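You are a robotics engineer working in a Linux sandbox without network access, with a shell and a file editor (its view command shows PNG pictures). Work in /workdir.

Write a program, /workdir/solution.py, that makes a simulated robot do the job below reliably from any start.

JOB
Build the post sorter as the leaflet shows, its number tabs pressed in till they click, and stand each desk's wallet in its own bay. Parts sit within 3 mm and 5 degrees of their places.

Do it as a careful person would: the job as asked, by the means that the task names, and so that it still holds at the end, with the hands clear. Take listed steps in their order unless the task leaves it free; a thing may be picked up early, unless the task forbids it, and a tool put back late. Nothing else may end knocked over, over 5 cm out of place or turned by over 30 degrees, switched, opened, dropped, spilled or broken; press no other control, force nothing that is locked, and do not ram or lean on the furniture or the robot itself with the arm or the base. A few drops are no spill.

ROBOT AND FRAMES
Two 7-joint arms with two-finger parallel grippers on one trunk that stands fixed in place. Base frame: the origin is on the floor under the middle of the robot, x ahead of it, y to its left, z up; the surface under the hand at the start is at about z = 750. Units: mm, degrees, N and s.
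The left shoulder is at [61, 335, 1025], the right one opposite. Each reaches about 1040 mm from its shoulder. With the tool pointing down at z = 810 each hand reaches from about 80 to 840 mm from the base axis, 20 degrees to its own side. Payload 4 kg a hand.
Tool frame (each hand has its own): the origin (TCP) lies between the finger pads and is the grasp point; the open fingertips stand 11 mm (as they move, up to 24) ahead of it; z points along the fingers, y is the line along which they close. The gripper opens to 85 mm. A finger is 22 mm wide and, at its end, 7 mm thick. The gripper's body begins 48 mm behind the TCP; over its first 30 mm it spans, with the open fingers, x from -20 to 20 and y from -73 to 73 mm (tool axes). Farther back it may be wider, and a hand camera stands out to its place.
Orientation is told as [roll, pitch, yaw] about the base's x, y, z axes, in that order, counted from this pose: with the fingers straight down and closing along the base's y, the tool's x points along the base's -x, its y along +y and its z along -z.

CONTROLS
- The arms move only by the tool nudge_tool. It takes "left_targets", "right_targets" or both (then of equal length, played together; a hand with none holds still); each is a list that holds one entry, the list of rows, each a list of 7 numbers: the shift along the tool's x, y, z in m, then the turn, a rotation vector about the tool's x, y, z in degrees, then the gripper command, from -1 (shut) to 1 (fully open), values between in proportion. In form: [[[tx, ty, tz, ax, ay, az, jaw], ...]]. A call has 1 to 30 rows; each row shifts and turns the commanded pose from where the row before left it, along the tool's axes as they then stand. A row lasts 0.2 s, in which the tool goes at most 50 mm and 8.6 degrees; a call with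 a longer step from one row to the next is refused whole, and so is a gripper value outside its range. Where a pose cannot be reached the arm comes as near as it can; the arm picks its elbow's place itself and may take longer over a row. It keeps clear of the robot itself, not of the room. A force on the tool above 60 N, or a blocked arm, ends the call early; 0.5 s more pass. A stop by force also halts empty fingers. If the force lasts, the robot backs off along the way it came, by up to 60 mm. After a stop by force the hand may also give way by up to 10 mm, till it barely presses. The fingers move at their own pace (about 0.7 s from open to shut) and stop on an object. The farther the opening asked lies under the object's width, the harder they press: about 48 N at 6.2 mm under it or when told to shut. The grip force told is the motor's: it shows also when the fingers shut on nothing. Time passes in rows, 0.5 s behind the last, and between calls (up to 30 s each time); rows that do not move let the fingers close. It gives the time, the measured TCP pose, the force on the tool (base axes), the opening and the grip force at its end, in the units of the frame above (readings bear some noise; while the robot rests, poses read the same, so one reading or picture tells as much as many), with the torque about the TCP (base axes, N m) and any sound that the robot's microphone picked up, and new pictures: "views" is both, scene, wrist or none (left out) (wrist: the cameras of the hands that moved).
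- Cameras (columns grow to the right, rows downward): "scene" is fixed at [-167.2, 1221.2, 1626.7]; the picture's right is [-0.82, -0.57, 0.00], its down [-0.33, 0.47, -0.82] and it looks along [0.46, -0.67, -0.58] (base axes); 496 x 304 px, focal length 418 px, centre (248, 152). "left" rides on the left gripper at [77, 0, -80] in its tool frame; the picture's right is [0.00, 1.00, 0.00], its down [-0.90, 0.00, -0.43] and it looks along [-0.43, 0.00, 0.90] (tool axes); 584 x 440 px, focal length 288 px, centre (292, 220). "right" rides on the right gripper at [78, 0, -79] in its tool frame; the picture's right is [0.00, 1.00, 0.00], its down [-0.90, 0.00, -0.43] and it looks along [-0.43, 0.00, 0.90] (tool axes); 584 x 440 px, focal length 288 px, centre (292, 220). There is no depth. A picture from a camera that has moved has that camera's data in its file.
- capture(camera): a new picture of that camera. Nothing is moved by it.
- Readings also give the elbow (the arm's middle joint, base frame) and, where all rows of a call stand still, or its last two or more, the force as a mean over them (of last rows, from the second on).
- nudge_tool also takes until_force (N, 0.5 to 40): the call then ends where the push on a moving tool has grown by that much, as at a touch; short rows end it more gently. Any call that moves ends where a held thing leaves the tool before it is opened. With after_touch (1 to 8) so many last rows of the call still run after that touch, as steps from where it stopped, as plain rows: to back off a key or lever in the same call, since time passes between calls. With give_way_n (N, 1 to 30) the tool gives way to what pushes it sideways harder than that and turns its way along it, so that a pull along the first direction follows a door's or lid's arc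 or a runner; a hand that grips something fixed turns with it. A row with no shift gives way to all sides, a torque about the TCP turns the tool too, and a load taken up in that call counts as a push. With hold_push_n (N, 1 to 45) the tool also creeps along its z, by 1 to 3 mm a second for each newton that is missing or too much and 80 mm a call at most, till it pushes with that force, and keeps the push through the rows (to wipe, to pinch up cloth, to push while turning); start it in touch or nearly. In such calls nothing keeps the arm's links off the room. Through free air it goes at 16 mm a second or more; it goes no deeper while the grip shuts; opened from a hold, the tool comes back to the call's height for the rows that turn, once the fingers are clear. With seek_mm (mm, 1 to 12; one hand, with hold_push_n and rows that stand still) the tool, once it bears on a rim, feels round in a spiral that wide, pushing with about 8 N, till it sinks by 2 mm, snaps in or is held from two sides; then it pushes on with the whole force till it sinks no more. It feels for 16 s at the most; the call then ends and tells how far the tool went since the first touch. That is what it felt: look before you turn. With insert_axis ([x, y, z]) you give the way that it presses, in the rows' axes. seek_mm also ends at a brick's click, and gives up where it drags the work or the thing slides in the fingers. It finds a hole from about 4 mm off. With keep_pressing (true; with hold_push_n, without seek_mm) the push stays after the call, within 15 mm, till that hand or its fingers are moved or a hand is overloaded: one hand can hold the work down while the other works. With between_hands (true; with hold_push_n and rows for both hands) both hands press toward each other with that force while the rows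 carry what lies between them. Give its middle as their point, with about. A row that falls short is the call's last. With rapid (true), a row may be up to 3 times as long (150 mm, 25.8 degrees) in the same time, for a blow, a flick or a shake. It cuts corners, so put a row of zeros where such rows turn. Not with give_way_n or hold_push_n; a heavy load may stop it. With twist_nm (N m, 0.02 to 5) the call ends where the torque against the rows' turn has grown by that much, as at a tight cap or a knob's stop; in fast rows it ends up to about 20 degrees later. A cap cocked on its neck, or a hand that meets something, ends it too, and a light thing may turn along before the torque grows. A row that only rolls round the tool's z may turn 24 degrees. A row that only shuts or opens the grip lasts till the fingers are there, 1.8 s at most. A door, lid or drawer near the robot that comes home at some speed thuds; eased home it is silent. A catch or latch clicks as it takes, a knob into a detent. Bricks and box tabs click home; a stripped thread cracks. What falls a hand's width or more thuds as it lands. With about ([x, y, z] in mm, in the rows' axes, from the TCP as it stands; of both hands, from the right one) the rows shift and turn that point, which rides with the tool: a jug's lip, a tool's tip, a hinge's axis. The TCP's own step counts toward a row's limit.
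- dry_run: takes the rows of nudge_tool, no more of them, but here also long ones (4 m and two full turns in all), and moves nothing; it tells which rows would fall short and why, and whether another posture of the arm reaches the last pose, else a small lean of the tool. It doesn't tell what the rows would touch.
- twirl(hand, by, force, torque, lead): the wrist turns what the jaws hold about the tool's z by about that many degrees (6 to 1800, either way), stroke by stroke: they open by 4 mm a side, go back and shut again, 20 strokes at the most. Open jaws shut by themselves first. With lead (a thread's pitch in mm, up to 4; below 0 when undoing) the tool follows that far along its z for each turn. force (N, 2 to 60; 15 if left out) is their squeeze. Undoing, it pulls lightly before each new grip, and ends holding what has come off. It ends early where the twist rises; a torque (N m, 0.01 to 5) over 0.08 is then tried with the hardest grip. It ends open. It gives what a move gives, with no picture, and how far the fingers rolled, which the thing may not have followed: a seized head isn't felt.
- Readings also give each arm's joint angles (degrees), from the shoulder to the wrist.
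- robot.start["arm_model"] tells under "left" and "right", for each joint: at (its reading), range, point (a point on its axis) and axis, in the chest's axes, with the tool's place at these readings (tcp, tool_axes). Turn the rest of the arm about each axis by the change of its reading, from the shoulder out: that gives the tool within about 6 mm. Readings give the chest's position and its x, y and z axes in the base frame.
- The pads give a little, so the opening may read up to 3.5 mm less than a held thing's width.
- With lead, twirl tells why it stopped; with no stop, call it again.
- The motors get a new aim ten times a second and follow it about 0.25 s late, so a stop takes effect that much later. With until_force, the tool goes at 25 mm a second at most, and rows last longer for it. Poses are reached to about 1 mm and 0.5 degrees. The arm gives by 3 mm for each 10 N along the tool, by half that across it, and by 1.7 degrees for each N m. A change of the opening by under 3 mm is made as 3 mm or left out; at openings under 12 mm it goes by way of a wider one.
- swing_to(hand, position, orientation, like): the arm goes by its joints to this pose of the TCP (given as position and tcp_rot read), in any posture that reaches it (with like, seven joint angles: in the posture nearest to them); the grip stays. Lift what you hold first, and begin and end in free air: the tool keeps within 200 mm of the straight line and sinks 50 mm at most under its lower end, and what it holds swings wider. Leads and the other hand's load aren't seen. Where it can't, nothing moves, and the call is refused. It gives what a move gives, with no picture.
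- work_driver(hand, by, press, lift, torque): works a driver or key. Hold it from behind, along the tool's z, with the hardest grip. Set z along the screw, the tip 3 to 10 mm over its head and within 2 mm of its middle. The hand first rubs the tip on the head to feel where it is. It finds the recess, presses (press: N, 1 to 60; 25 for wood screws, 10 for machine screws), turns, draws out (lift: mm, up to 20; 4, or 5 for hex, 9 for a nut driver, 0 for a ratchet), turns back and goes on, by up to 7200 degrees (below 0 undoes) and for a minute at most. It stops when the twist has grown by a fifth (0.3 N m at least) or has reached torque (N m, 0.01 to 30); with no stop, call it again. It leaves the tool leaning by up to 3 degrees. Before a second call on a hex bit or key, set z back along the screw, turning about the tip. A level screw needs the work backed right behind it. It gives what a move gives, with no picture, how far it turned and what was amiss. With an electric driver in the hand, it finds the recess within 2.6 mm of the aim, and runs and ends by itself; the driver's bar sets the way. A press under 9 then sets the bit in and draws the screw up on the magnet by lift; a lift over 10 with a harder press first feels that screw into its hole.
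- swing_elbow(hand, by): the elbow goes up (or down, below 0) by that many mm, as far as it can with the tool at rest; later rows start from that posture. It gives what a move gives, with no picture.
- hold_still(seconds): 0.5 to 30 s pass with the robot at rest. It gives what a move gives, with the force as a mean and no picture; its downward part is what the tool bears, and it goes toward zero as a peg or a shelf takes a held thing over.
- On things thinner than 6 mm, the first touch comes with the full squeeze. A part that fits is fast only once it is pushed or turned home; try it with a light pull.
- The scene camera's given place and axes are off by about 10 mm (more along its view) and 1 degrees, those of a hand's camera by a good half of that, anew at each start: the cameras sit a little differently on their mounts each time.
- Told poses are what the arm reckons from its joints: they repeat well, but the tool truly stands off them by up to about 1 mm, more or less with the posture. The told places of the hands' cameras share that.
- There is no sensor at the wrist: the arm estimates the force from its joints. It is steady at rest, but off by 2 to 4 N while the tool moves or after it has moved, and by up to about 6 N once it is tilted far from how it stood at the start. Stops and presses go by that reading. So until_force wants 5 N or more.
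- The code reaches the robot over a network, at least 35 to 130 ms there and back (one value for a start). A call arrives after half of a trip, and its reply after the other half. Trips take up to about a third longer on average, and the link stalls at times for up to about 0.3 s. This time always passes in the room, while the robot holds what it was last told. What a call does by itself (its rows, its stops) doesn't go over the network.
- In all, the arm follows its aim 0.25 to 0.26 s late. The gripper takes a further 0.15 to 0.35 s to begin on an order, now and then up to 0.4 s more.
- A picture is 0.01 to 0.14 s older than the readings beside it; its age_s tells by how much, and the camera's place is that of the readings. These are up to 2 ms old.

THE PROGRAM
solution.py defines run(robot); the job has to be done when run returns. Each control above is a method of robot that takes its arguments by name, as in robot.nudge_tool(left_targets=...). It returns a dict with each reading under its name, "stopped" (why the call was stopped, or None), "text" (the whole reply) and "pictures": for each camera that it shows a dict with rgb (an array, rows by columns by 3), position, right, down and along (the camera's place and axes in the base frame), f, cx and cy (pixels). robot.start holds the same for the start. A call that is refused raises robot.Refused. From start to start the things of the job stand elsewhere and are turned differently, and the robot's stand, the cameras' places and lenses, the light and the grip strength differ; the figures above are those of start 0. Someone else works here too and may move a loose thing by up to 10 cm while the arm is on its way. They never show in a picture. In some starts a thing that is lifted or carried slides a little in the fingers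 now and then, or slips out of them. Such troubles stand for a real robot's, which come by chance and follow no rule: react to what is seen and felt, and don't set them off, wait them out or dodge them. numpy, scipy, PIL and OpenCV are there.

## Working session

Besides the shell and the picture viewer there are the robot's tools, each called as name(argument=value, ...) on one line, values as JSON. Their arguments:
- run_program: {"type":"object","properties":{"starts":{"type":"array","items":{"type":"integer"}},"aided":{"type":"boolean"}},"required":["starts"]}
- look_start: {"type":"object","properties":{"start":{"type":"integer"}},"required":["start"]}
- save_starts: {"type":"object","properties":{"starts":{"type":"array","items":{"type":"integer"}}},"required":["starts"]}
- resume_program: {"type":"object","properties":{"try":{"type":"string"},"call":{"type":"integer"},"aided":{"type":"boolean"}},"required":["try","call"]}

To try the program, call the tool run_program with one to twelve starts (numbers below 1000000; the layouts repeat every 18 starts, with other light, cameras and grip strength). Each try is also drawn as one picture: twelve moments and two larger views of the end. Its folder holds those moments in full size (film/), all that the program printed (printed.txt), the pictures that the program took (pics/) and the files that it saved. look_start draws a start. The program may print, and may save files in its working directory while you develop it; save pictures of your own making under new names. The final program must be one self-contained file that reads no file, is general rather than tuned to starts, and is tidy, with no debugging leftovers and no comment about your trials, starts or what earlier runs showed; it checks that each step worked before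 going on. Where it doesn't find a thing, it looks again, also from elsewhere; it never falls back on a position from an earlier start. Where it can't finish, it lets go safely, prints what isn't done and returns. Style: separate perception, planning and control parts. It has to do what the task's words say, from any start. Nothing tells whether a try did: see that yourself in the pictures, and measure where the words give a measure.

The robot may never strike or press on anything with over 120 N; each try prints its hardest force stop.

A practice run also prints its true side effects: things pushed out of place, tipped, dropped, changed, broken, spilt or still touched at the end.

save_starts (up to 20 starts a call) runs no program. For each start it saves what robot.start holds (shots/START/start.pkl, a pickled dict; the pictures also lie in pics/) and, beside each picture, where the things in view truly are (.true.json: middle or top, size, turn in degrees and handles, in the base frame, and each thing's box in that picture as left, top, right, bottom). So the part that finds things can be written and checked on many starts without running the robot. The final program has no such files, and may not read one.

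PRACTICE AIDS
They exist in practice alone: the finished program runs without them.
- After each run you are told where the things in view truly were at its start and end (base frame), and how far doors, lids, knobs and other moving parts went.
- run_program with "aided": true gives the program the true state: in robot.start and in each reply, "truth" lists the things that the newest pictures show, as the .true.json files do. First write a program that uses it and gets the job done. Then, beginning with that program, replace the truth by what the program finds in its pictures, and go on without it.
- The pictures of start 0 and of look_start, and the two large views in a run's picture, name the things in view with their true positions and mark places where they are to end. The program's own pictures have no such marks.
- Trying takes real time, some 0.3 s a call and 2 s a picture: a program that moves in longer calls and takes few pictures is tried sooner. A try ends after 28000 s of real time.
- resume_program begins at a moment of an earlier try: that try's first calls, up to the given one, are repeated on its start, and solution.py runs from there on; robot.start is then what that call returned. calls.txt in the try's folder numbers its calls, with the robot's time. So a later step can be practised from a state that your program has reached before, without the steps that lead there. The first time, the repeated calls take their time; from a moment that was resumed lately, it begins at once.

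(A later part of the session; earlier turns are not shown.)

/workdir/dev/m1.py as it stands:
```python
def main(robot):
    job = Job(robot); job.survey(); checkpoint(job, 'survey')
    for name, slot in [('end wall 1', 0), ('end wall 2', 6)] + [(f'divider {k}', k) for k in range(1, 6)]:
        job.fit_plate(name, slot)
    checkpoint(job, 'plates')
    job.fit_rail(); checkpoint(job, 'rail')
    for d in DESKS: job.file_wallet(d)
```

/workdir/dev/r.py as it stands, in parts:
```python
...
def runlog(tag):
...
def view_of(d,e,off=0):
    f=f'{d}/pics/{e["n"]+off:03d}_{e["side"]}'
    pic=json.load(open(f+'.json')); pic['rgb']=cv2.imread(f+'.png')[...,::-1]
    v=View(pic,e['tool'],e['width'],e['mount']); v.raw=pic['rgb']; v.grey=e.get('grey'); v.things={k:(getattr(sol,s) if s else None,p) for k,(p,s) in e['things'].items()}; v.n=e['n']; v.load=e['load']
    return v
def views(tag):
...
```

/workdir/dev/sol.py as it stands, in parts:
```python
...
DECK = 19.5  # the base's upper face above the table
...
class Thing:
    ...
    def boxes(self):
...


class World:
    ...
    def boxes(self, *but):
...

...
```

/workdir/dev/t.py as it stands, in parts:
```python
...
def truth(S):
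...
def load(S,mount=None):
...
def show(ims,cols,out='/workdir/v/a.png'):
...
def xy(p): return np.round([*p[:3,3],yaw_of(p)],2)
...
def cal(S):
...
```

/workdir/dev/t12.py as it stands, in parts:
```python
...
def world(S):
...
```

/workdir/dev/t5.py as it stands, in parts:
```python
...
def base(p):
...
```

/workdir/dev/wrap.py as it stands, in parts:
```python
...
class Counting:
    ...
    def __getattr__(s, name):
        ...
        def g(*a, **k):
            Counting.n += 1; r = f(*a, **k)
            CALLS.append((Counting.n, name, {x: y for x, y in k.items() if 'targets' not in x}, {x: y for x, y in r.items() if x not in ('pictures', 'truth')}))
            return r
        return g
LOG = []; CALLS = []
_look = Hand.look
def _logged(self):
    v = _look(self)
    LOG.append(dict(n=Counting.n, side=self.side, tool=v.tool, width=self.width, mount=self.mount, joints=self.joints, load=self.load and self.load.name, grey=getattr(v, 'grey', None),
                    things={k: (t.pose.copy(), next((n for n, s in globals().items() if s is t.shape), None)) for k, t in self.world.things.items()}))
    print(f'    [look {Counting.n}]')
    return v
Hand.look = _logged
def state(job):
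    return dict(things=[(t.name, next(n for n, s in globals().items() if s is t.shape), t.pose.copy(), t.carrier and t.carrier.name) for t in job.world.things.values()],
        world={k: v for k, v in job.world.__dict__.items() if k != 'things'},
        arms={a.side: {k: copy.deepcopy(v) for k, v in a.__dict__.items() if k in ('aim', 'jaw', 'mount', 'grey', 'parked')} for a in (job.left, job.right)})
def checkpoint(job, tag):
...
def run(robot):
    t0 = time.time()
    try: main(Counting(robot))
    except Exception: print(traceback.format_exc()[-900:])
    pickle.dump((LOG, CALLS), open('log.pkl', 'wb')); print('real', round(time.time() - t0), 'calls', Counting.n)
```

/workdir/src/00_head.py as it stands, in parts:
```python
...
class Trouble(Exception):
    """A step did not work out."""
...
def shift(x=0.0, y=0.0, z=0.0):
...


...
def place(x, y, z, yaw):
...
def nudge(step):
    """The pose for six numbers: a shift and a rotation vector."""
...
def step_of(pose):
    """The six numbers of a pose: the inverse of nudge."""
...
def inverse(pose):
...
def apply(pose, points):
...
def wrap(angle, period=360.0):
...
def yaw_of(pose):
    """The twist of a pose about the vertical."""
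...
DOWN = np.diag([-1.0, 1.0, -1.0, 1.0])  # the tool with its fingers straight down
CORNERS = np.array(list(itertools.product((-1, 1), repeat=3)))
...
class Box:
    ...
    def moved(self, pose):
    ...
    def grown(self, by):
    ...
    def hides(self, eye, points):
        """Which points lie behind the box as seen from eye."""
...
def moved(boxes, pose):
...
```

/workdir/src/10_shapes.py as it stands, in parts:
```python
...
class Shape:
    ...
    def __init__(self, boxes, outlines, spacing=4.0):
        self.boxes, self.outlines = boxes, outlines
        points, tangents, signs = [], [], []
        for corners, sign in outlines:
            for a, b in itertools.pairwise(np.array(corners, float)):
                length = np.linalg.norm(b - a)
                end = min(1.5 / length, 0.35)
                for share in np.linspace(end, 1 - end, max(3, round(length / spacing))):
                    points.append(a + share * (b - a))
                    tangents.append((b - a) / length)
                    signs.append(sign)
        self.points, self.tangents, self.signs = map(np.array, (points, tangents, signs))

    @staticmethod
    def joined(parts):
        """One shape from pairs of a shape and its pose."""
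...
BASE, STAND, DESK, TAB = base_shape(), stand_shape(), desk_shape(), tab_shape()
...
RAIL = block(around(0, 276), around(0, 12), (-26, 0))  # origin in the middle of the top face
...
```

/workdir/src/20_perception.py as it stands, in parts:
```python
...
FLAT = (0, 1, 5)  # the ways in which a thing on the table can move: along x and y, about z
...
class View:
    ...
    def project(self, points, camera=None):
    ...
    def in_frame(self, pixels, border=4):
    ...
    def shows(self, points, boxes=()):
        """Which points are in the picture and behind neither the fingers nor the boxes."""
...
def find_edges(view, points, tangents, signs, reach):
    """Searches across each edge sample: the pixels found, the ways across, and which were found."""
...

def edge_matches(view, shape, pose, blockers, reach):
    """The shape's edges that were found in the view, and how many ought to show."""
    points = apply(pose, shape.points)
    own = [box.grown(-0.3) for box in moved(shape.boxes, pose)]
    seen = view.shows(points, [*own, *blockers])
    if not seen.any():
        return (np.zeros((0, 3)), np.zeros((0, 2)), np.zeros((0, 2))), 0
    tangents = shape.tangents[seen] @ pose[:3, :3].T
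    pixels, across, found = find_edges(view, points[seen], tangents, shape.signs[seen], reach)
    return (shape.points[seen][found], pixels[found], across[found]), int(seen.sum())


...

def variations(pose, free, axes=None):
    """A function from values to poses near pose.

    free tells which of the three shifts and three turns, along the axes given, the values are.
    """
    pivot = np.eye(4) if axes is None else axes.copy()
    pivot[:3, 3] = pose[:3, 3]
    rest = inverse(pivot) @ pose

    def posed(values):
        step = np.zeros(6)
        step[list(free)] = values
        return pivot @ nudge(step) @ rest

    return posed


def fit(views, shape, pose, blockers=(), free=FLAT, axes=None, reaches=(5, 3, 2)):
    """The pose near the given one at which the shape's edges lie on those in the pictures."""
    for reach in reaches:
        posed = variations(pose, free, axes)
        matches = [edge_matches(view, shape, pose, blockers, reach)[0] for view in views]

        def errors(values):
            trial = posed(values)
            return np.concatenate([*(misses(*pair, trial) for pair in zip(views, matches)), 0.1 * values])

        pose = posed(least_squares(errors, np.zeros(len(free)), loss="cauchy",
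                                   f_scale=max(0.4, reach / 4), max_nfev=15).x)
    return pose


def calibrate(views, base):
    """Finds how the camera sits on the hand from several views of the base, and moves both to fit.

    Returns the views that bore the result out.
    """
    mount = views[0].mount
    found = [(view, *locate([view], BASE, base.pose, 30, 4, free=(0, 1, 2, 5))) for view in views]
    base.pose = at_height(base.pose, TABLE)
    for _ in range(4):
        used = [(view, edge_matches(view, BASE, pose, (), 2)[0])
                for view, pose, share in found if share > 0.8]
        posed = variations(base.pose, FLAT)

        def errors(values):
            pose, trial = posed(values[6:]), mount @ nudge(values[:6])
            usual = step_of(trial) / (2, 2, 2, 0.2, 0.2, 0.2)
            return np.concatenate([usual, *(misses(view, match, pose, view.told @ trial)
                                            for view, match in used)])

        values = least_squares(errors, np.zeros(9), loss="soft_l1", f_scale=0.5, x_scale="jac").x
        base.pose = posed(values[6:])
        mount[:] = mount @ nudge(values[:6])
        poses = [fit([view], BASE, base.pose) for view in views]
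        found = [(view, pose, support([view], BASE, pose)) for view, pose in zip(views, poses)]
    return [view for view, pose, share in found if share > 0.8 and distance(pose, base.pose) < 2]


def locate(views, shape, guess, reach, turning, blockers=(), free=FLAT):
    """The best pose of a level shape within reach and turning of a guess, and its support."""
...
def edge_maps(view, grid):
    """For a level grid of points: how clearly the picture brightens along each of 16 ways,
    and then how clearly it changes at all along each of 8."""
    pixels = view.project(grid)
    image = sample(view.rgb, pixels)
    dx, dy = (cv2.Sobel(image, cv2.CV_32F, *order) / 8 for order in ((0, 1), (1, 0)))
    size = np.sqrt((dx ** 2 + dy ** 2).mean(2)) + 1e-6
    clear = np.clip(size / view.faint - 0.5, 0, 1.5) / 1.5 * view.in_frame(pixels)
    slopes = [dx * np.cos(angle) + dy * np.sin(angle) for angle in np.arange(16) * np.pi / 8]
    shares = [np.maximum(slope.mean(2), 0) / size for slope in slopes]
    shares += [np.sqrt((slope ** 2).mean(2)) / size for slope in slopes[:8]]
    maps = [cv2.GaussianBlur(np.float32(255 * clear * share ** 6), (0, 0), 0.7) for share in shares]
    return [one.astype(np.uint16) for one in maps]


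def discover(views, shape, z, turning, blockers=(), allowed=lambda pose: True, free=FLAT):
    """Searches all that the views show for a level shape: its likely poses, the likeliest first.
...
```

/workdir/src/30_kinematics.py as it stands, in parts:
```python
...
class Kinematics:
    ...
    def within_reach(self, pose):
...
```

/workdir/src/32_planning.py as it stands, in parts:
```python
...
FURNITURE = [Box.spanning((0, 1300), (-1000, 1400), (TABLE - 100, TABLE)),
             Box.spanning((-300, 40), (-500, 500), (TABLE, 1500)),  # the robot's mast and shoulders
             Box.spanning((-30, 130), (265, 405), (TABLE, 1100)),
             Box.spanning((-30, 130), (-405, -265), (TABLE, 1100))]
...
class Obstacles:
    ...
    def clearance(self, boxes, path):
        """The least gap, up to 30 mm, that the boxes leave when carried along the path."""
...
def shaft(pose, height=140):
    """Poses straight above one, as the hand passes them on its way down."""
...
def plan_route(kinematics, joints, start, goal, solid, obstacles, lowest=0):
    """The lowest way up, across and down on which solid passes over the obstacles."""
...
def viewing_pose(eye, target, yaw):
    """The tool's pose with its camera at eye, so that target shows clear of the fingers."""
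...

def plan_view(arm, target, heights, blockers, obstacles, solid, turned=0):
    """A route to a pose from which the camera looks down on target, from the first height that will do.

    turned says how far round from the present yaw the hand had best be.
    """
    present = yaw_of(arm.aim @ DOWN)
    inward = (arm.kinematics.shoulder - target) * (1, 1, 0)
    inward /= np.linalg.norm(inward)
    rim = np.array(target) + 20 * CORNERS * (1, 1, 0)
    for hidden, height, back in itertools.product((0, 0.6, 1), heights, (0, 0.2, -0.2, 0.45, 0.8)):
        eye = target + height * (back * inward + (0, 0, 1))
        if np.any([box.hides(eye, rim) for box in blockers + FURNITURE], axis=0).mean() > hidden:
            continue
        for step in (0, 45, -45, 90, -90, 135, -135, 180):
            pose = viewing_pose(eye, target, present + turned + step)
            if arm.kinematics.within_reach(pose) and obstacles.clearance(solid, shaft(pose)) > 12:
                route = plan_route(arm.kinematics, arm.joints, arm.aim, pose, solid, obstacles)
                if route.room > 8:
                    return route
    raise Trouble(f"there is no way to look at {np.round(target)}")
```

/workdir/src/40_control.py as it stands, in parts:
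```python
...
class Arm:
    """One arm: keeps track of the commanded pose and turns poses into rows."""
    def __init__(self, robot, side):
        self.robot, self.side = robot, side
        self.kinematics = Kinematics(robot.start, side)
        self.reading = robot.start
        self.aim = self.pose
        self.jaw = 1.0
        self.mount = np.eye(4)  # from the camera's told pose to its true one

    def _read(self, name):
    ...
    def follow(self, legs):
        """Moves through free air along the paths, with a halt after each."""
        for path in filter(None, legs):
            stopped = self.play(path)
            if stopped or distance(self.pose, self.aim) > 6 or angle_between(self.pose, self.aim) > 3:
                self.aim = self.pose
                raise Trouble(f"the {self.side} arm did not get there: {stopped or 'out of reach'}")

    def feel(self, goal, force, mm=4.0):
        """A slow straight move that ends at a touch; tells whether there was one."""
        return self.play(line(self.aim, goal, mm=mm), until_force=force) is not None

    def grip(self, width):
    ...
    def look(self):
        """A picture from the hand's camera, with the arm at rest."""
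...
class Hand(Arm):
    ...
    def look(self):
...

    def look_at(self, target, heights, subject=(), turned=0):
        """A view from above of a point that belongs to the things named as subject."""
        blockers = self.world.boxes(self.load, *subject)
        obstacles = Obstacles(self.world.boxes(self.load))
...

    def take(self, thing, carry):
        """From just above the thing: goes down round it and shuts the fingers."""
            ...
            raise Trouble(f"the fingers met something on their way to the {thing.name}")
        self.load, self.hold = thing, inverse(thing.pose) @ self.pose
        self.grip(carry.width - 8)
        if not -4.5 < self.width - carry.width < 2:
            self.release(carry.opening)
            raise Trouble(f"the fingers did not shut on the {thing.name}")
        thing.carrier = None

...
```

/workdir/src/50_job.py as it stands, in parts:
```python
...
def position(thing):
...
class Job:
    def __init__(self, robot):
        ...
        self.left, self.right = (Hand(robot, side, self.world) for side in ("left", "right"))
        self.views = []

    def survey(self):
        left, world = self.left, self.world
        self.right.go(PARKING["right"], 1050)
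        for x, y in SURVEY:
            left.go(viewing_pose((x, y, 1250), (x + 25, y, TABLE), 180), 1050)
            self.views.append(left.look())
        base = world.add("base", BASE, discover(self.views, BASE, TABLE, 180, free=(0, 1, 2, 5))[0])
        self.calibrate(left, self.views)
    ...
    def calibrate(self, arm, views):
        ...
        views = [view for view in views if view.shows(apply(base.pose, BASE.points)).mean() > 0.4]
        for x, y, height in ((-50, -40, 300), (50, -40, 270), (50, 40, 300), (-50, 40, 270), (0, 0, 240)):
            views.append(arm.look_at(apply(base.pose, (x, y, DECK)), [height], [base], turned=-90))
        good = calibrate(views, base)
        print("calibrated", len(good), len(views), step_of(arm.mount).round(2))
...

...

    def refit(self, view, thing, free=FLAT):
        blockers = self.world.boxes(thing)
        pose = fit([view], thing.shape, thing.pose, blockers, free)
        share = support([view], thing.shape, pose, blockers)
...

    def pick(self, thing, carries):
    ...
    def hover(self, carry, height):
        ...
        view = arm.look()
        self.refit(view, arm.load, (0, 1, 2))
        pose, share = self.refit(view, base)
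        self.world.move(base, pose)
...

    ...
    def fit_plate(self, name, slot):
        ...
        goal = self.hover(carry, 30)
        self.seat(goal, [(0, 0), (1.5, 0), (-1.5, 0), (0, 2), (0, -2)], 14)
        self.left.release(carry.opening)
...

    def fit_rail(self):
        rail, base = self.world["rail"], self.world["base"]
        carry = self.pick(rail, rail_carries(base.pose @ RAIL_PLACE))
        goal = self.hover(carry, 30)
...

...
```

View /workdir/v/a.png

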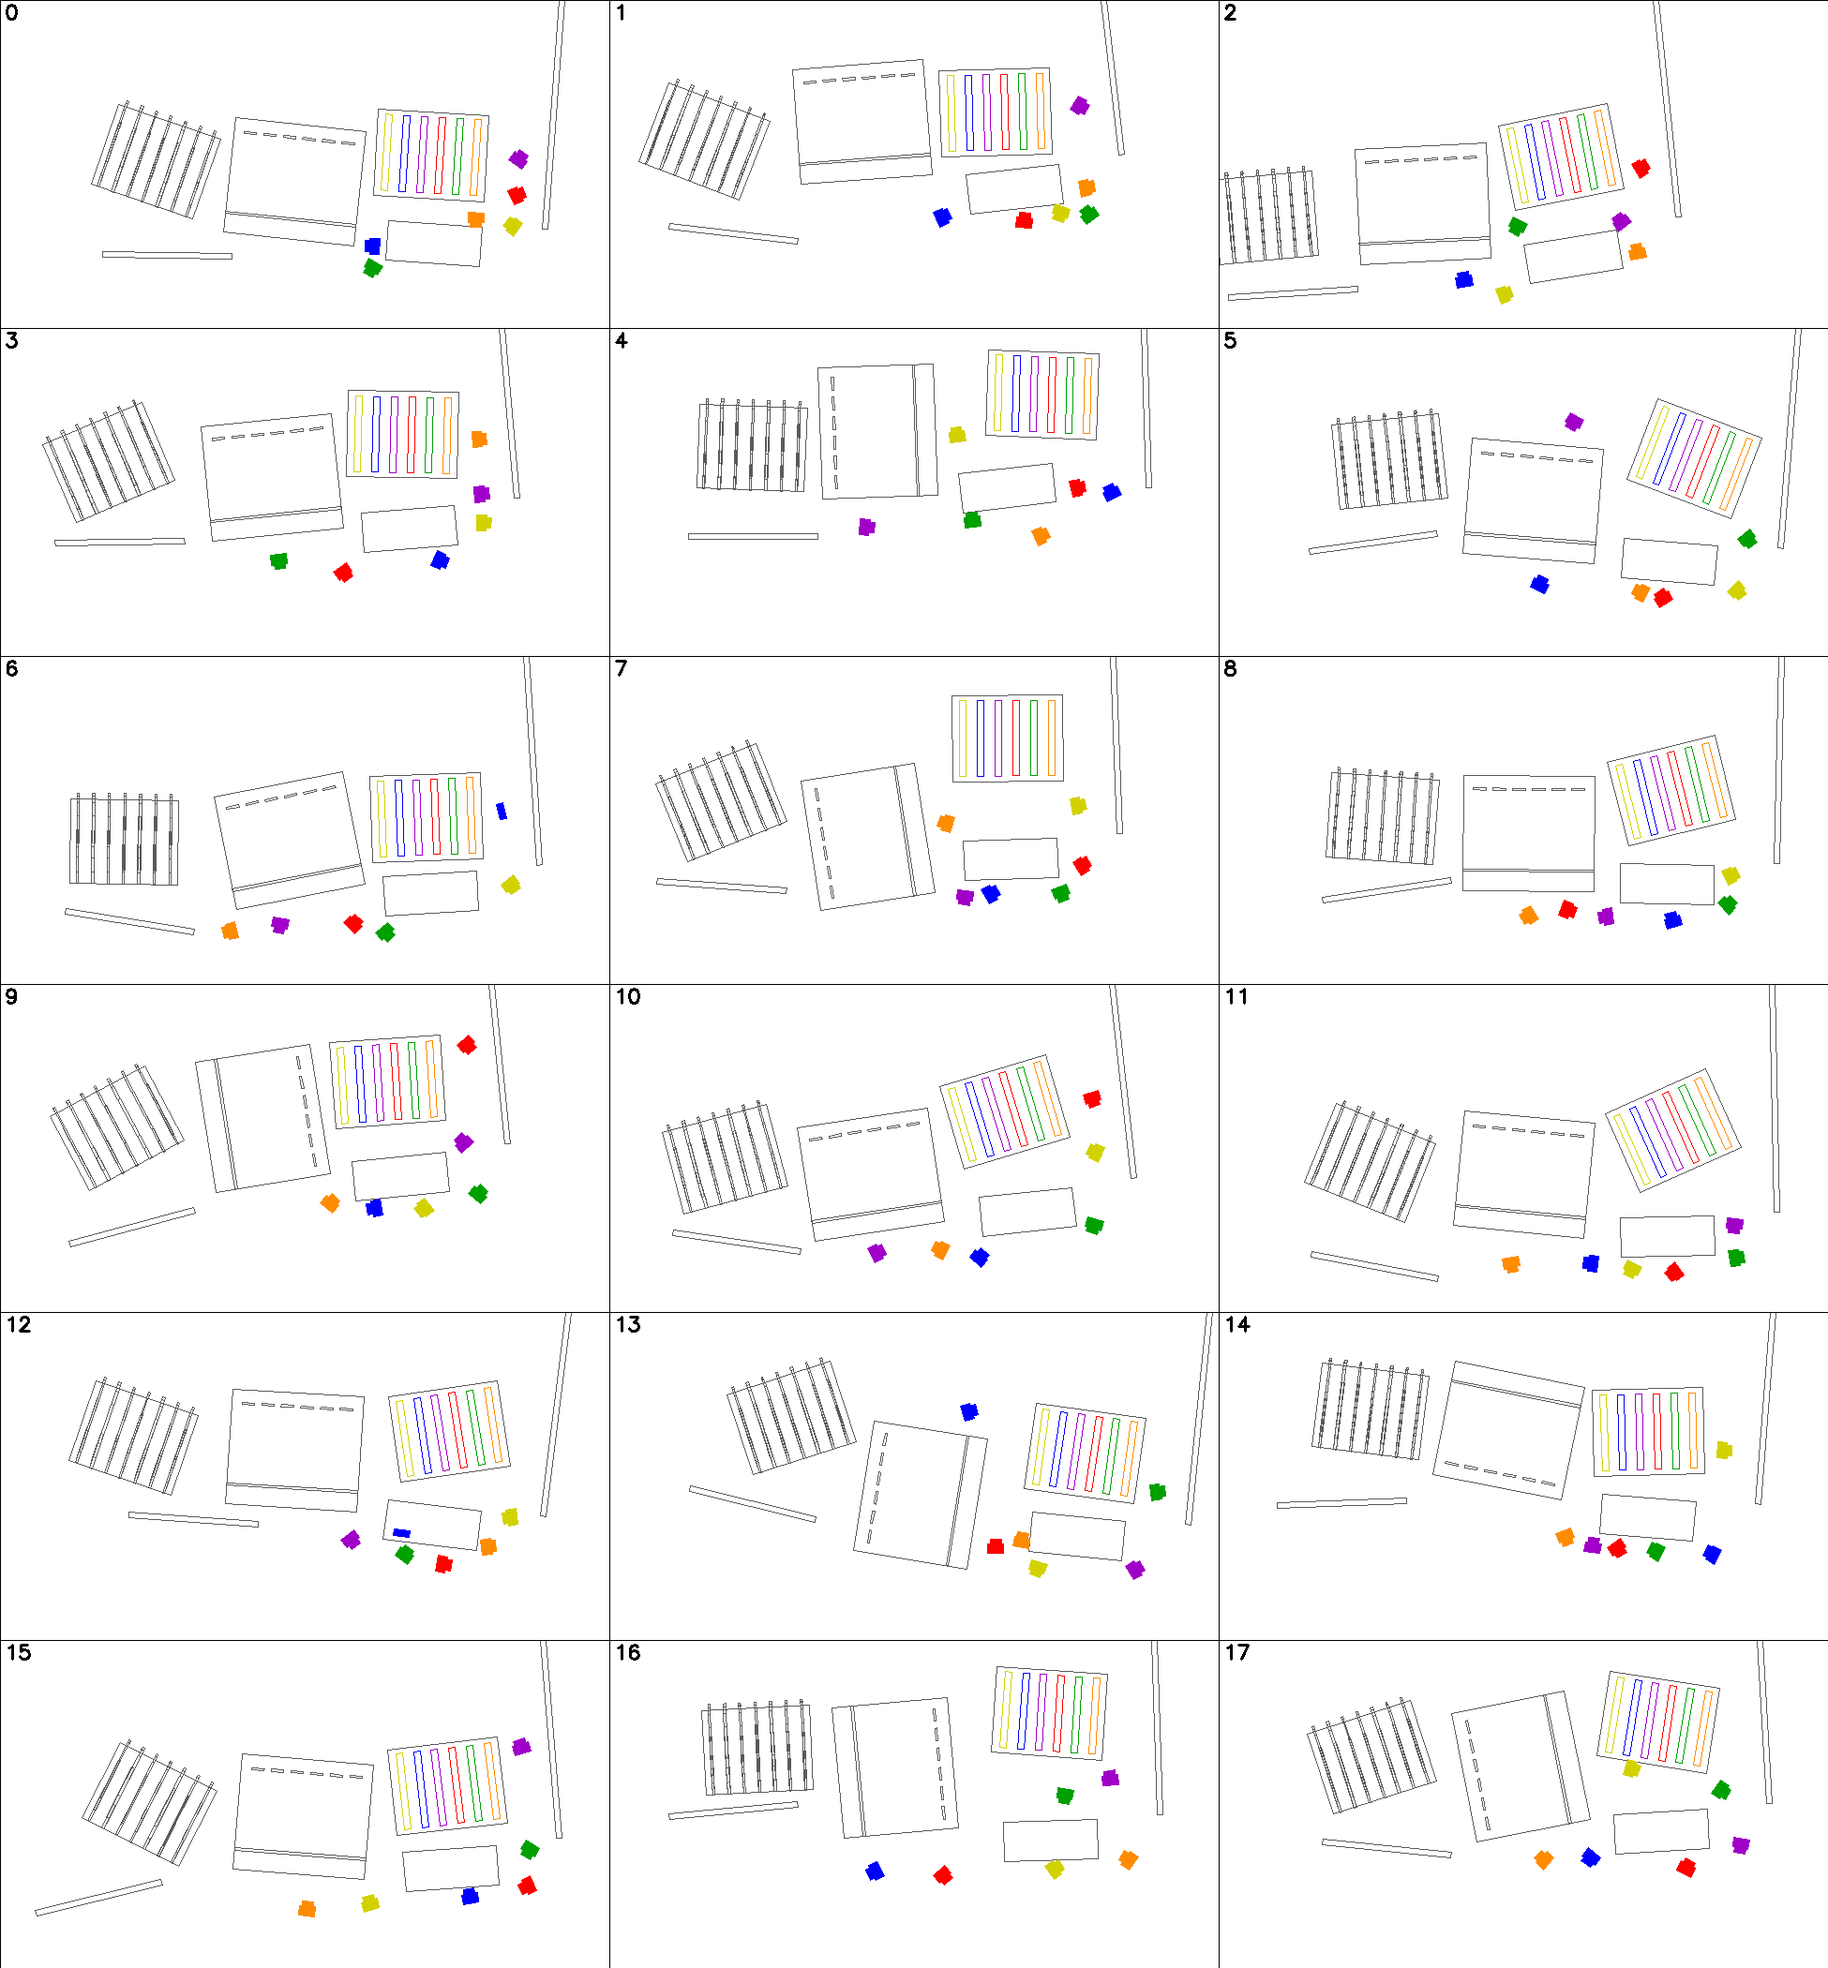

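```bash
cd /workdir && ls runs/013_start0/pics | grep png | tr '\n' ' '; ls -la runs/013_start0
```

```text
000_left.png 000_right.png 000_scene.png 009_left.png 013_left.png 016_left.png 020_left.png 023_left.png 027_left.png 031_left.png 034_left.png 038_left.png 042_left.png 047_left.png 051_left.png 055_left.png 059_left.png 063_left.png 068_left.png 074_left.png 084_left.png total 1712
drwxr-xr-x  4 agent agent    4096 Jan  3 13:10 .
drwxr-xr-x 30 agent agent    4096 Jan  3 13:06 ..
-rw-r--r--  1 agent agent    1688 Jan  1  1970 calls.txt
-rw-r--r--  1 agent agent    4418 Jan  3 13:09 ck_survey.pkl
drwxr-xr-x  2 agent agent    4096 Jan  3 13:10 film
-rw-r--r--  1 agent agent 1510085 Jan  1  1970 film.png
-rw-r--r--  1 agent agent  143876 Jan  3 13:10 log.pkl
drwxr-xr-x  2 agent agent    4096 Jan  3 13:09 pics
-rw-r--r--  1 agent agent    2454 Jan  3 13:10 printed.txt
-rw-r--r--  1 agent agent   59793 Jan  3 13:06 solution.py
```

```bash
cd /workdir/dev && python3 - <<'E'
s=open('wrap.py').read()
s=s.replace("""            CALLS.append((Counting.n, name, {x: y for x, y in k.items() if 'targets' not in x}, {x: y for x, y in r.items() if x not in ('pictures', 'truth')}))
""","""            CALLS.append((Counting.n, name, k, {x: y for x, y in r.items() if x not in ('pictures', 'truth')}))
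            if name == 'capture': Counting.pic = r['pictures'][k['camera']]
            REAL[name] = REAL.get(name, 0) + time.time() - t
""").replace("Counting.n += 1; r","t = time.time(); Counting.n += 1; r").replace("LOG = []; CALLS = []","LOG = []; CALLS = []; REAL = {}; AIMS = []")
s=s.replace("LOG.append(dict(n=Counting.n,","LOG.append(dict(pic={**Counting.pic, 'rgb': cv2.imencode('.png', Counting.pic['rgb'])[1]}, aim=self.aim, n=Counting.n,")
s=s.replace("'calls', Counting.n)","'calls', Counting.n, {k: round(v) for k, v in REAL.items()})")
s=s.replace("Hand.look = _logged","""Hand.look = _logged
_play = Arm.play
def _played(self, path, **k):
    r = _play(self, path, **k); AIMS.append((Counting.n, self.side, self.aim, self.pose, self.joints, path)); return r
Arm.play = _played""").replace("pickle.dump((LOG, CALLS), open('log.pkl', 'wb'));","pickle.dump((LOG, CALLS), open('log.pkl', 'wb')); pickle.dump(AIMS, open('aims.pkl', 'wb'));")
open('wrap.py','w').write(s)
s=open('r.py').read()
s=s.replace("""    f=f'{d}/pics/{e["n"]+off:03d}_{e["side"]}'
    pic=json.load(open(f+'.json')); pic['rgb']=cv2.imread(f+'.png')[...,::-1]
""","""    if 'pic' in e: pic={**e['pic'],'rgb':cv2.imdecode(e['pic']['rgb'],1)}
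    else:
        f=sorted(glob.glob(d+'/pics/*left.png'))[1:][[x['n'] for x in runlog(os.path.basename(d))[1]].index(e['n'])]
        pic=json.load(open(f[:-3]+'json')); pic['rgb']=cv2.imread(f)[...,::-1]
""")
open('r.py','w').write(s)
E
python3 r.py 013 2 1.4 '*' 59 67 54 41
```

```text
(no output)
```

View /workdir/v/a.png

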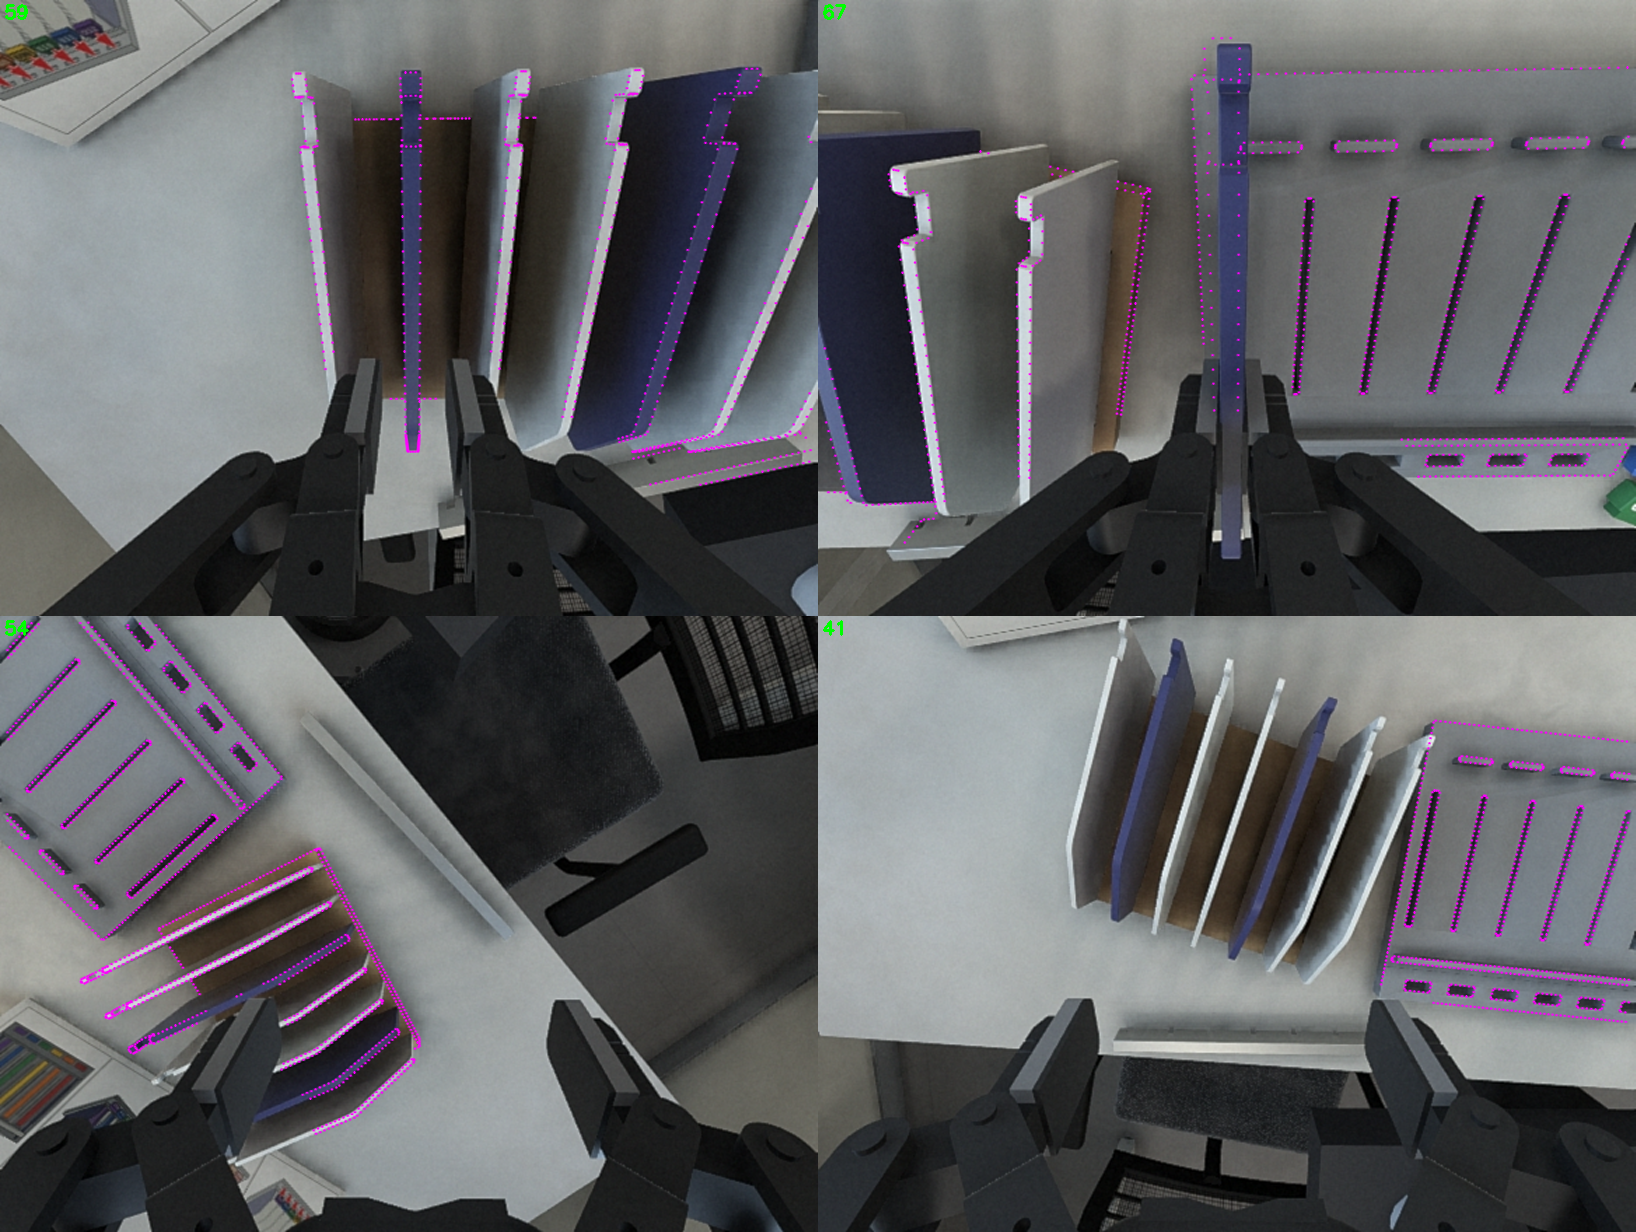

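```bash
cd /workdir && python3 - <<'E'
p='src/20_perception.py'; s=open(p).read()
a=s.index('def edge_matches'); b=s.index('def variations')
s=s[:a]+'''def visible(view, shape, pose, blockers):
    """The numbers of the shape's edge samples that ought to show in the view."""
    own = [box.grown(-0.3) for box in moved(shape.boxes, pose)]
    return np.flatnonzero(view.shows(apply(pose, shape.points), [*own, *blockers]))


def edge_matches(view, shape, pose, chosen, reach):
    """Of the chosen edge samples those that are found in the view: numbers, pixels, ways across."""
    if not len(chosen):
        return chosen, np.zeros((0, 2)), np.zeros((0, 2))
    points, tangents = apply(pose, shape.points[chosen]), shape.tangents[chosen] @ pose[:3, :3].T
    pixels, across, found = find_edges(view, points, tangents, shape.signs[chosen], reach)
    return chosen[found], pixels[found], across[found]


def misses(view, shape, match, pose, camera=None):
    numbers, pixels, across = match
    return ((view.project(apply(pose, shape.points[numbers]), camera) - pixels) * across).sum(1)


def support(views, shape, pose, blockers=(), least=0.15):
    """The share of the shape's visible edges that the pictures bear out.

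    It drops where less than the share least of all its edges can be seen.
    """
    good = total = 0
    for view in views:
        chosen = visible(view, shape, pose, blockers)
        match = edge_matches(view, shape, pose, chosen, 2)
        good += shape.weights[match[0]] @ (np.abs(misses(view, shape, match, pose)) < 1)
        total += shape.weights[chosen].sum()
    return good / max(total, least * shape.weights.sum())


'''+s[b:]
s=s.replace('''    for reach in reaches:
        posed = variations(pose, free, axes)
        matches = [edge_matches(view, shape, pose, blockers, reach)[0] for view in views]
''','''    chosen = [visible(view, shape, pose, blockers) for view in views]
    for reach in reaches:
        posed = variations(pose, free, axes)
        matches = [edge_matches(view, shape, pose, numbers, reach) for view, numbers in zip(views, chosen)]
''')
s=s.replace('''            return np.concatenate([*(misses(*pair, trial) for pair in zip(views, matches)), 0.1 * values])
''','''            return np.concatenate([0.1 * values, *(misses(view, shape, match, trial)
                                                   for view, match in zip(views, matches))])
''')
s=s.replace("max_nfev=15).x)","max_nfev=8, ftol=1e-3).x)")
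s=s.replace("edge_matches(view, BASE, pose, (), 2)[0])","edge_matches(view, BASE, pose, visible(view, BASE, pose, ()), 2))")
s=s.replace("misses(view, match, pose, view.told @ trial)","misses(view, BASE, match, pose, view.told @ trial)")
open(p,'w').write(s)

p='src/10_shapes.py'; s=open(p).read()
s=s.replace('''(points, tangents, signs))
''','''(points, tangents, signs))
        ways = np.abs(self.tangents.reshape(-1, 3)).argmax(1)
        self.weights = np.bincount(ways)[ways] ** -0.7  # the few edges across a long thing count more
''',1)
open(p,'w').write(s)

p='src/40_control.py'; s=open(p).read()
s=s.replace('''                raise Trouble(f"the {self.side} arm did not get there: {stopped or 'out of reach'}")
''','''                raise Trouble(f"the {self.side} arm did not get there: {stopped or 'out of reach'}")
            self.moves += 1
            error = step_of(inverse(self.aim) @ self.pose)
            self.aim = self.aim @ nudge(np.r_[0.5 * error[:3], error[3:] / min(self.moves, 25)])
''')
s=s.replace("        self.jaw = 1.0\n","        self.jaw = 1.0\n        self.moves = 1\n")
s=s.replace('''        self.load, self.hold = thing, inverse(thing.pose) @ self.pose
        self.grip(carry.width - 8)
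''','''        self.grip(carry.width - 8)
        off = step_of(inverse(goal) @ self.pose) * (1, 0, 1, 0, 1, 0)  # the fingers centre what they shut on
        self.load, self.hold = thing, carry.grip @ nudge(off)
''')
open(p,'w').write(s)
p='src/50_job.py'; s=open(p).read()
s=s.replace('''        self.refit(view, arm.load, (0, 1, 2))
''','''        self.refit(view, arm.load, (0, 1, 2, 3, 5), arm.load.pose, (8, 4, 2))
        pose, share = self.refit(view, arm.load, FLAT, arm.load.pose, (8, 4, 2))
        arm.hold = inverse(pose) @ view.tool
''')
s=s.replace("def refit(self, view, thing, free=FLAT):","def refit(self, view, thing, free=FLAT, axes=None, reaches=(5, 3, 2)):").replace("thing.pose, blockers, free)","thing.pose, blockers, free, axes, reaches)")
s=s.replace("[(0, 0), (1.5, 0), (-1.5, 0), (0, 2), (0, -2)], 14)","[(0, 0), (1.5, 0), (-1.5, 0), (0, 2), (0, -2)], 18)")
open(p,'w').write(s)
p='dev/wrap.py'; s=open(p).read()
s=s.replace("('aim', 'jaw',","('aim', 'moves', 'jaw',")
open(p,'w').write(s)
E
./build.sh dev/wrap.py dev/m1.py; cd dev; cat > t15.py <<'E'
from r import *
import cProfile,pstats
V=views('013'); vs=[V[n] for n in (7,10,13,16,19,22)]
bl=[b for k,(s,p) in V[54].things.items() for b in moved(s.boxes,p)]
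def f():
    print([xy(p) for p in discover(vs,RAIL,776,90,bl)][:3])
    print([xy(p) for p in discover(vs,BASE,750,180)][:3])
cProfile.run('f()','/tmp/p'); pstats.Stats('/tmp/p').sort_stats('cumtime').print_stats(14)
g=place(304,543,776,-91)
for d in (-12,-6,0,6): print(d,support([V[54]],RAIL,fit([V[54]],RAIL,g@shift(d),bl),bl),xy(fit([V[54]],RAIL,g@shift(d),bl)))
E
python3 t15.py | cut -c1-150 | grep -v '^$'; python3 r.py 013 1 4 'x' 54:180,50,400,260
```

```text
[array([304.04, 543.14, 776.  , -90.92]), array([ 502.19, -267.73,  776.  ,   -4.22]), array([588.92, 234.91, 776.  ,  84.12])]
[array([461.89, 271.39, 750.  , -96.  ]), array([466.51, 312.7 , 750.  , -96.02]), array([471.44, 354.28, 750.  , -96.04])]
Sun Jan  3 13:12:53 2027    /tmp/p
         412702 function calls (412111 primitive calls) in 7.205 seconds
   Ordered by: cumulative time
   List reduced from 309 to 14 due to restriction <14>
   ncalls  tottime  percall  cumtime  percall filename:lineno(function)
        1    0.000    0.000    7.205    7.205 {built-in method builtins.exec}
        1    0.000    0.000    7.205    7.205 <string>:1(<module>)
        1    0.000    0.000    7.205    7.205 /workdir/dev/t15.py:5(f)
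        2    0.043    0.022    7.204    3.602 /workdir/dev/sol.py:554(discover)
       12    2.496    0.208    5.939    0.495 /workdir/dev/sol.py:503(search)
       18    1.559    0.087    3.300    0.183 /workdir/dev/sol.py:539(edge_maps)
    17719    1.554    0.000    1.554    0.000 {method 'reduce' of 'numpy.ufunc' objects}
      642    0.004    0.000    1.345    0.002 {method 'mean' of 'numpy.ndarray' objects}
       48    0.004    0.000    0.954    0.020 /workdir/dev/sol.py:451(fit)
       96    0.001    0.000    0.392    0.004 /workdir/dev/sol.py:400(visible)
       96    0.038    0.000    0.383    0.004 /workdir/dev/sol.py:367(shows)
-12 0.7162292154426642 [304.85 554.43 776.   -90.9 ]
-6 0.7336489065032549 [304.76 548.33 776.   -90.9 ]
0 0.950213719512769 [304.66 542.23 776.   -90.91]
6 0.8661787295163855 [304.57 535.95 776.   -90.9 ]
```

View /workdir/v/a.png

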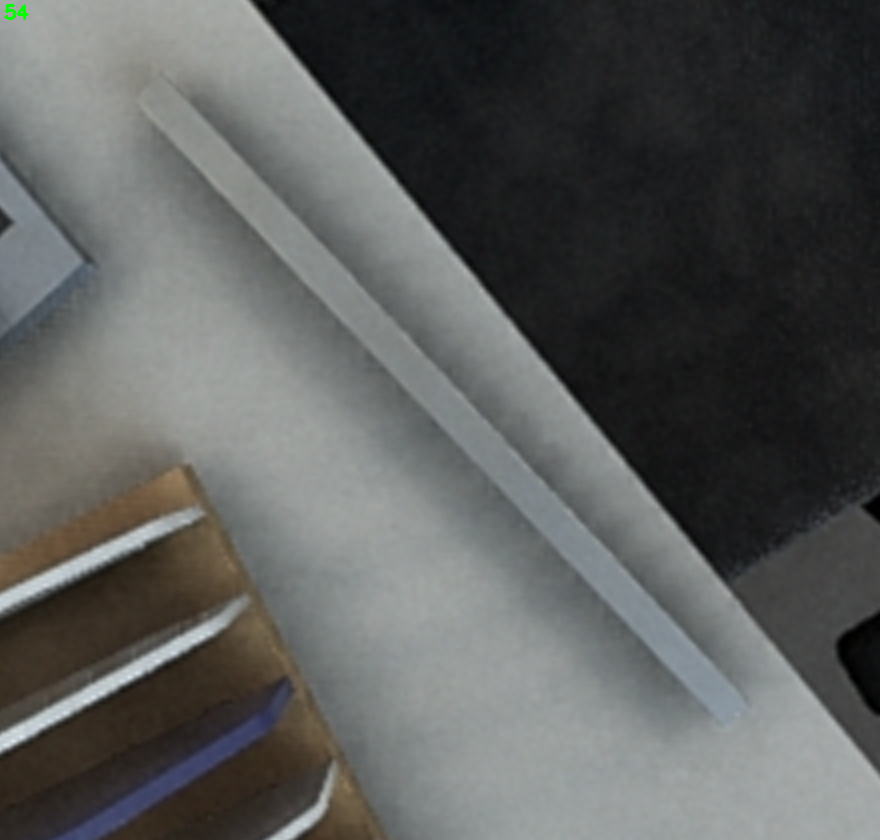

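```bash
cd /workdir/dev && cat > t16.py <<'E'
from t import *
ims=[]
for S in (0,3,6,9,12,14):
    vs,b=cal(S); t=[t for t in truth(S) if 'rail' in t['name']][0]; g=place(*t['centre'][:2],776,t['yaw'])
    best=[]
    for k,v in enumerate(vs):
        P=apply(g,[[x,0,-13] for x in np.linspace(-138,138,12)]); e=apply(inverse(g),v.eye)
        best.append((v.shows(P).mean()*abs(e[1])/np.linalg.norm(e)**2,k))
    for _,k in sorted(best)[-2:]:
        v=vs[k]; side=np.sign(apply(inverse(g),v.eye)[1])
        x,z=np.meshgrid(np.arange(-150,150,1/3),np.arange(14,-36,-1/3)); P=apply(g,np.stack([x,np.full_like(x,6*side),z],-1))
        im=cv2.remap(v.raw,*v.project(P).astype(np.float32).transpose(2,0,1),cv2.INTER_CUBIC)[...,::-1].copy()
        cv2.putText(im,f'{S}:{k} {apply(inverse(g),v.eye).round()}',(4,14),0,.5,(0,255,0),1); ims.append(im)
show(ims,2)
E
python3 t16.py
```

```text
(no output)
```

View /workdir/v/a.png

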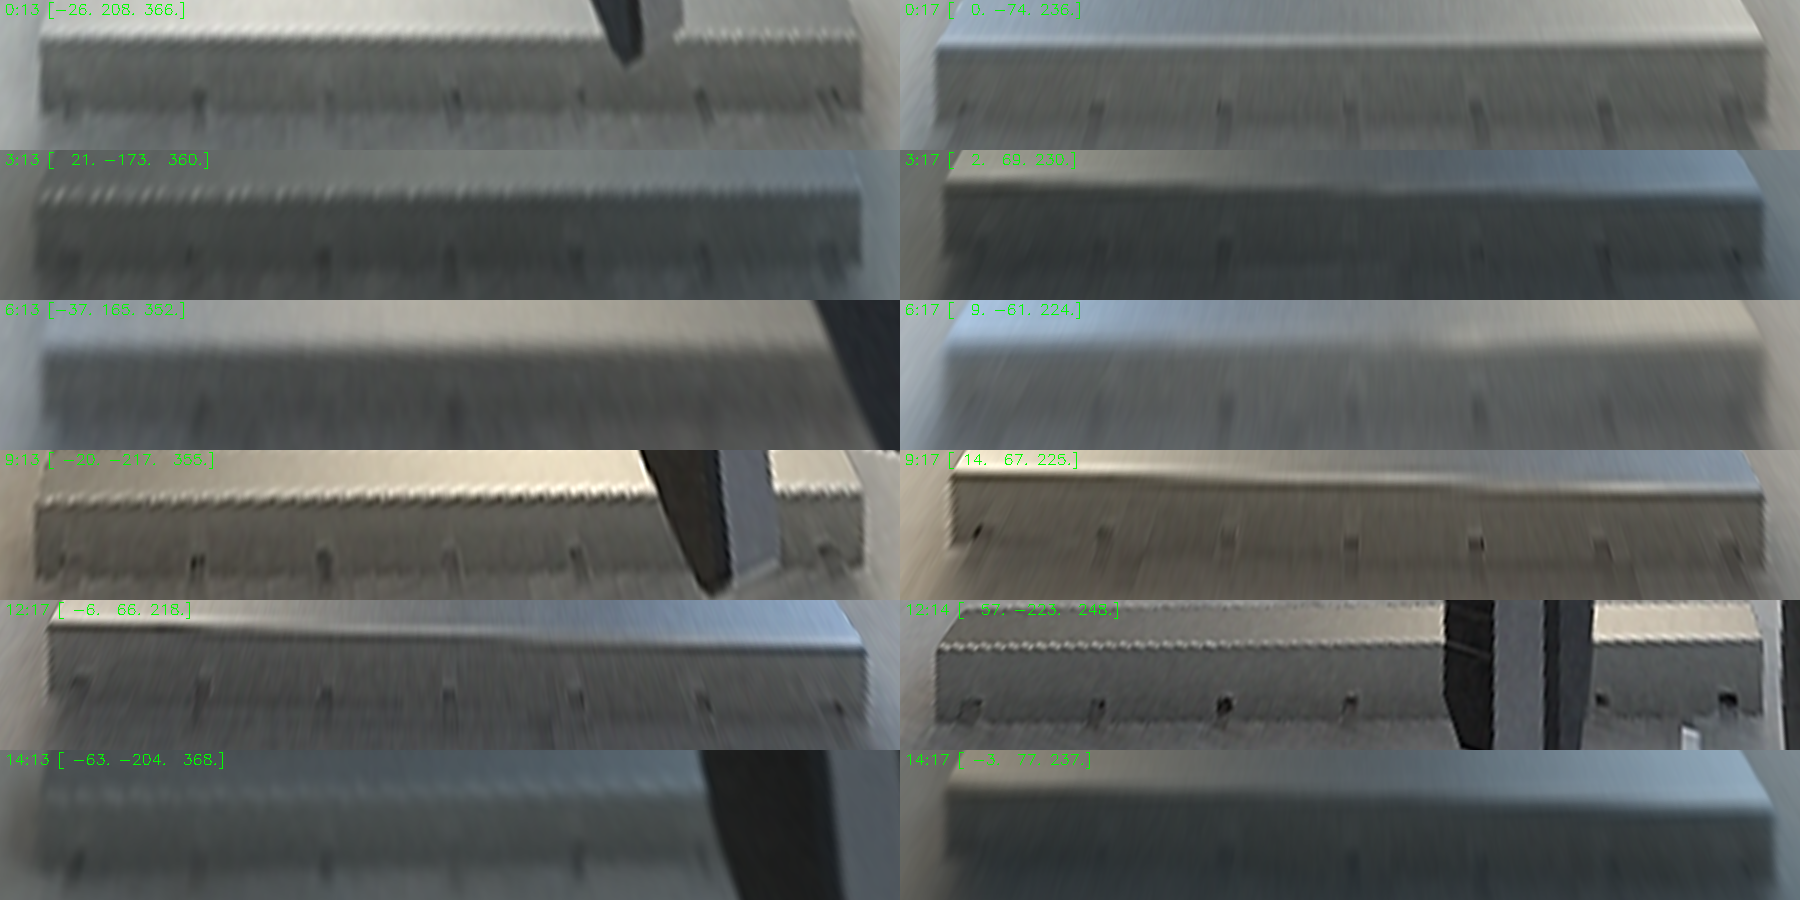

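```bash
cd /workdir && python3 - <<'E'
p='src/20_perception.py'; s=open(p).read()
a=s.index("    dx, dy = (cv2.Sobel"); b=s.index("    maps = [cv2.Gauss")
s=s[:a]+'''    dx, dy = (cv2.Sobel(image, cv2.CV_32F, *order) / 8 for order in ((0, 1), (1, 0)))
    x, y, xx, xy, yy = (one @ np.full(3, 1 / 3, np.float32) for one in (dx, dy, dx * dx, dx * dy, dy * dy))
    size = np.sqrt(xx + yy) + 1e-6
    clear = np.clip(size / view.faint - 0.5, 0, 1.5) / 1.5 * view.in_frame(pixels)
    ways = np.float32([(np.cos(angle), np.sin(angle)) for angle in np.arange(16) * np.pi / 8])
    shares = [np.maximum(c * x + s * y, 0) / size for c, s in ways]
    shares += [np.sqrt(np.abs(c * c * xx + 2 * c * s * xy + s * s * yy)) / size for c, s in ways[:8]]
'''+s[b:]
open(p,'w').write(s)

p='src/32_planning.py'; s=open(p).read()
s=s[:s.index('def plan_view(')]+'''def eyes_above(arm, target, heights):
    """Places for the camera over a point, the most direct first."""
    inward = (arm.kinematics.shoulder - target) * (1, 1, 0)
    inward /= np.linalg.norm(inward)
    return [target + height * (back * inward + (0, 0, 1))
            for height in heights for back in (0, 0.2, -0.2, 0.45, 0.8)]


def plan_view(arm, target, eyes, yaw, blockers, obstacles):
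    """A route to a pose from which the camera sees target, from the first of the eyes that will do."""
    rim = target + 20 * CORNERS * (1, 1, 0)
    for hidden, eye in itertools.product((0, 0.6, 1), eyes):
        if np.any([box.hides(eye, rim) for box in blockers + FURNITURE], axis=0).mean() > hidden:
            continue
        for step in (0, 45, -45, 90, -90, 135, -135, 180):
            pose = viewing_pose(eye, target, yaw + step)
            if arm.kinematics.within_reach(pose) and obstacles.clearance(arm.solid, shaft(pose)) > 12:
                route = plan_route(arm.kinematics, arm.joints, arm.aim, pose, arm.solid, obstacles)
                if route.room > 8:
                    return route
    raise Trouble(f"there is no way to look at {np.round(target)}")
'''
open(p,'w').write(s)

p='src/40_control.py'; s=open(p).read()
a=s.index("    def look_at("); b=s.index("    def take(")
s=s[:a]+'''    def look_from(self, eyes, target, subject=(), yaw=None):
        """A view of a point that belongs to the things named as subject."""
        blockers = self.world.boxes(self.load, *subject)
        obstacles = Obstacles(self.world.boxes(self.load))
        yaw = yaw_of(self.aim @ DOWN) if yaw is None else yaw
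        self.follow(plan_view(self, target, eyes, yaw, blockers, obstacles).legs)
        return self.look()

    def look_at(self, target, heights, subject=(), yaw=None):
        return self.look_from(eyes_above(self, target, heights), target, subject, yaw)

'''+s[b:]
open(p,'w').write(s)
p='src/50_job.py'; s=open(p).read()
s=s.replace('''        for x, y, height in ((-50, -40, 300), (50, -40, 270), (50, 40, 300), (-50, 40, 270), (0, 0, 240)):
            views.append(arm.look_at(apply(base.pose, (x, y, DECK)), [height], [base], turned=-90))
''','''        for x, y, height, yaw in ((0, -50, 300, 90), (40, 0, 240, 180), (0, 50, 300, 270), (0, 0, 270, 330)):
            views.append(arm.look_at(position(base) + (x, y, DECK), [height], [base], yaw))
''')
s=s.replace('''        carry = self.pick(rail, rail''','''        views = []
        for side in (1, -1):
            eyes = [apply(rail.pose, (0, side * slant * 220, 220)) for slant in (0.5, 0.35, -0.6)]
            views.append(self.left.look_from(eyes, position(rail), [rail], 180 + wrap(yaw_of(rail.pose) - 90, 180)))
            pose, share = locate(views[-1:], RAIL, rail.pose, 30, 4, self.world.boxes(rail))
            print('rail', step_of(pose), share)
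        rail.pose = fit(views, RAIL, pose, self.world.boxes(rail))
        print('rail', step_of(rail.pose))
        carry = self.pick(rail, rail''')
open(p,'w').write(s)
E
./build.sh dev/wrap.py dev/m1.py
```

```text
(no output)
```

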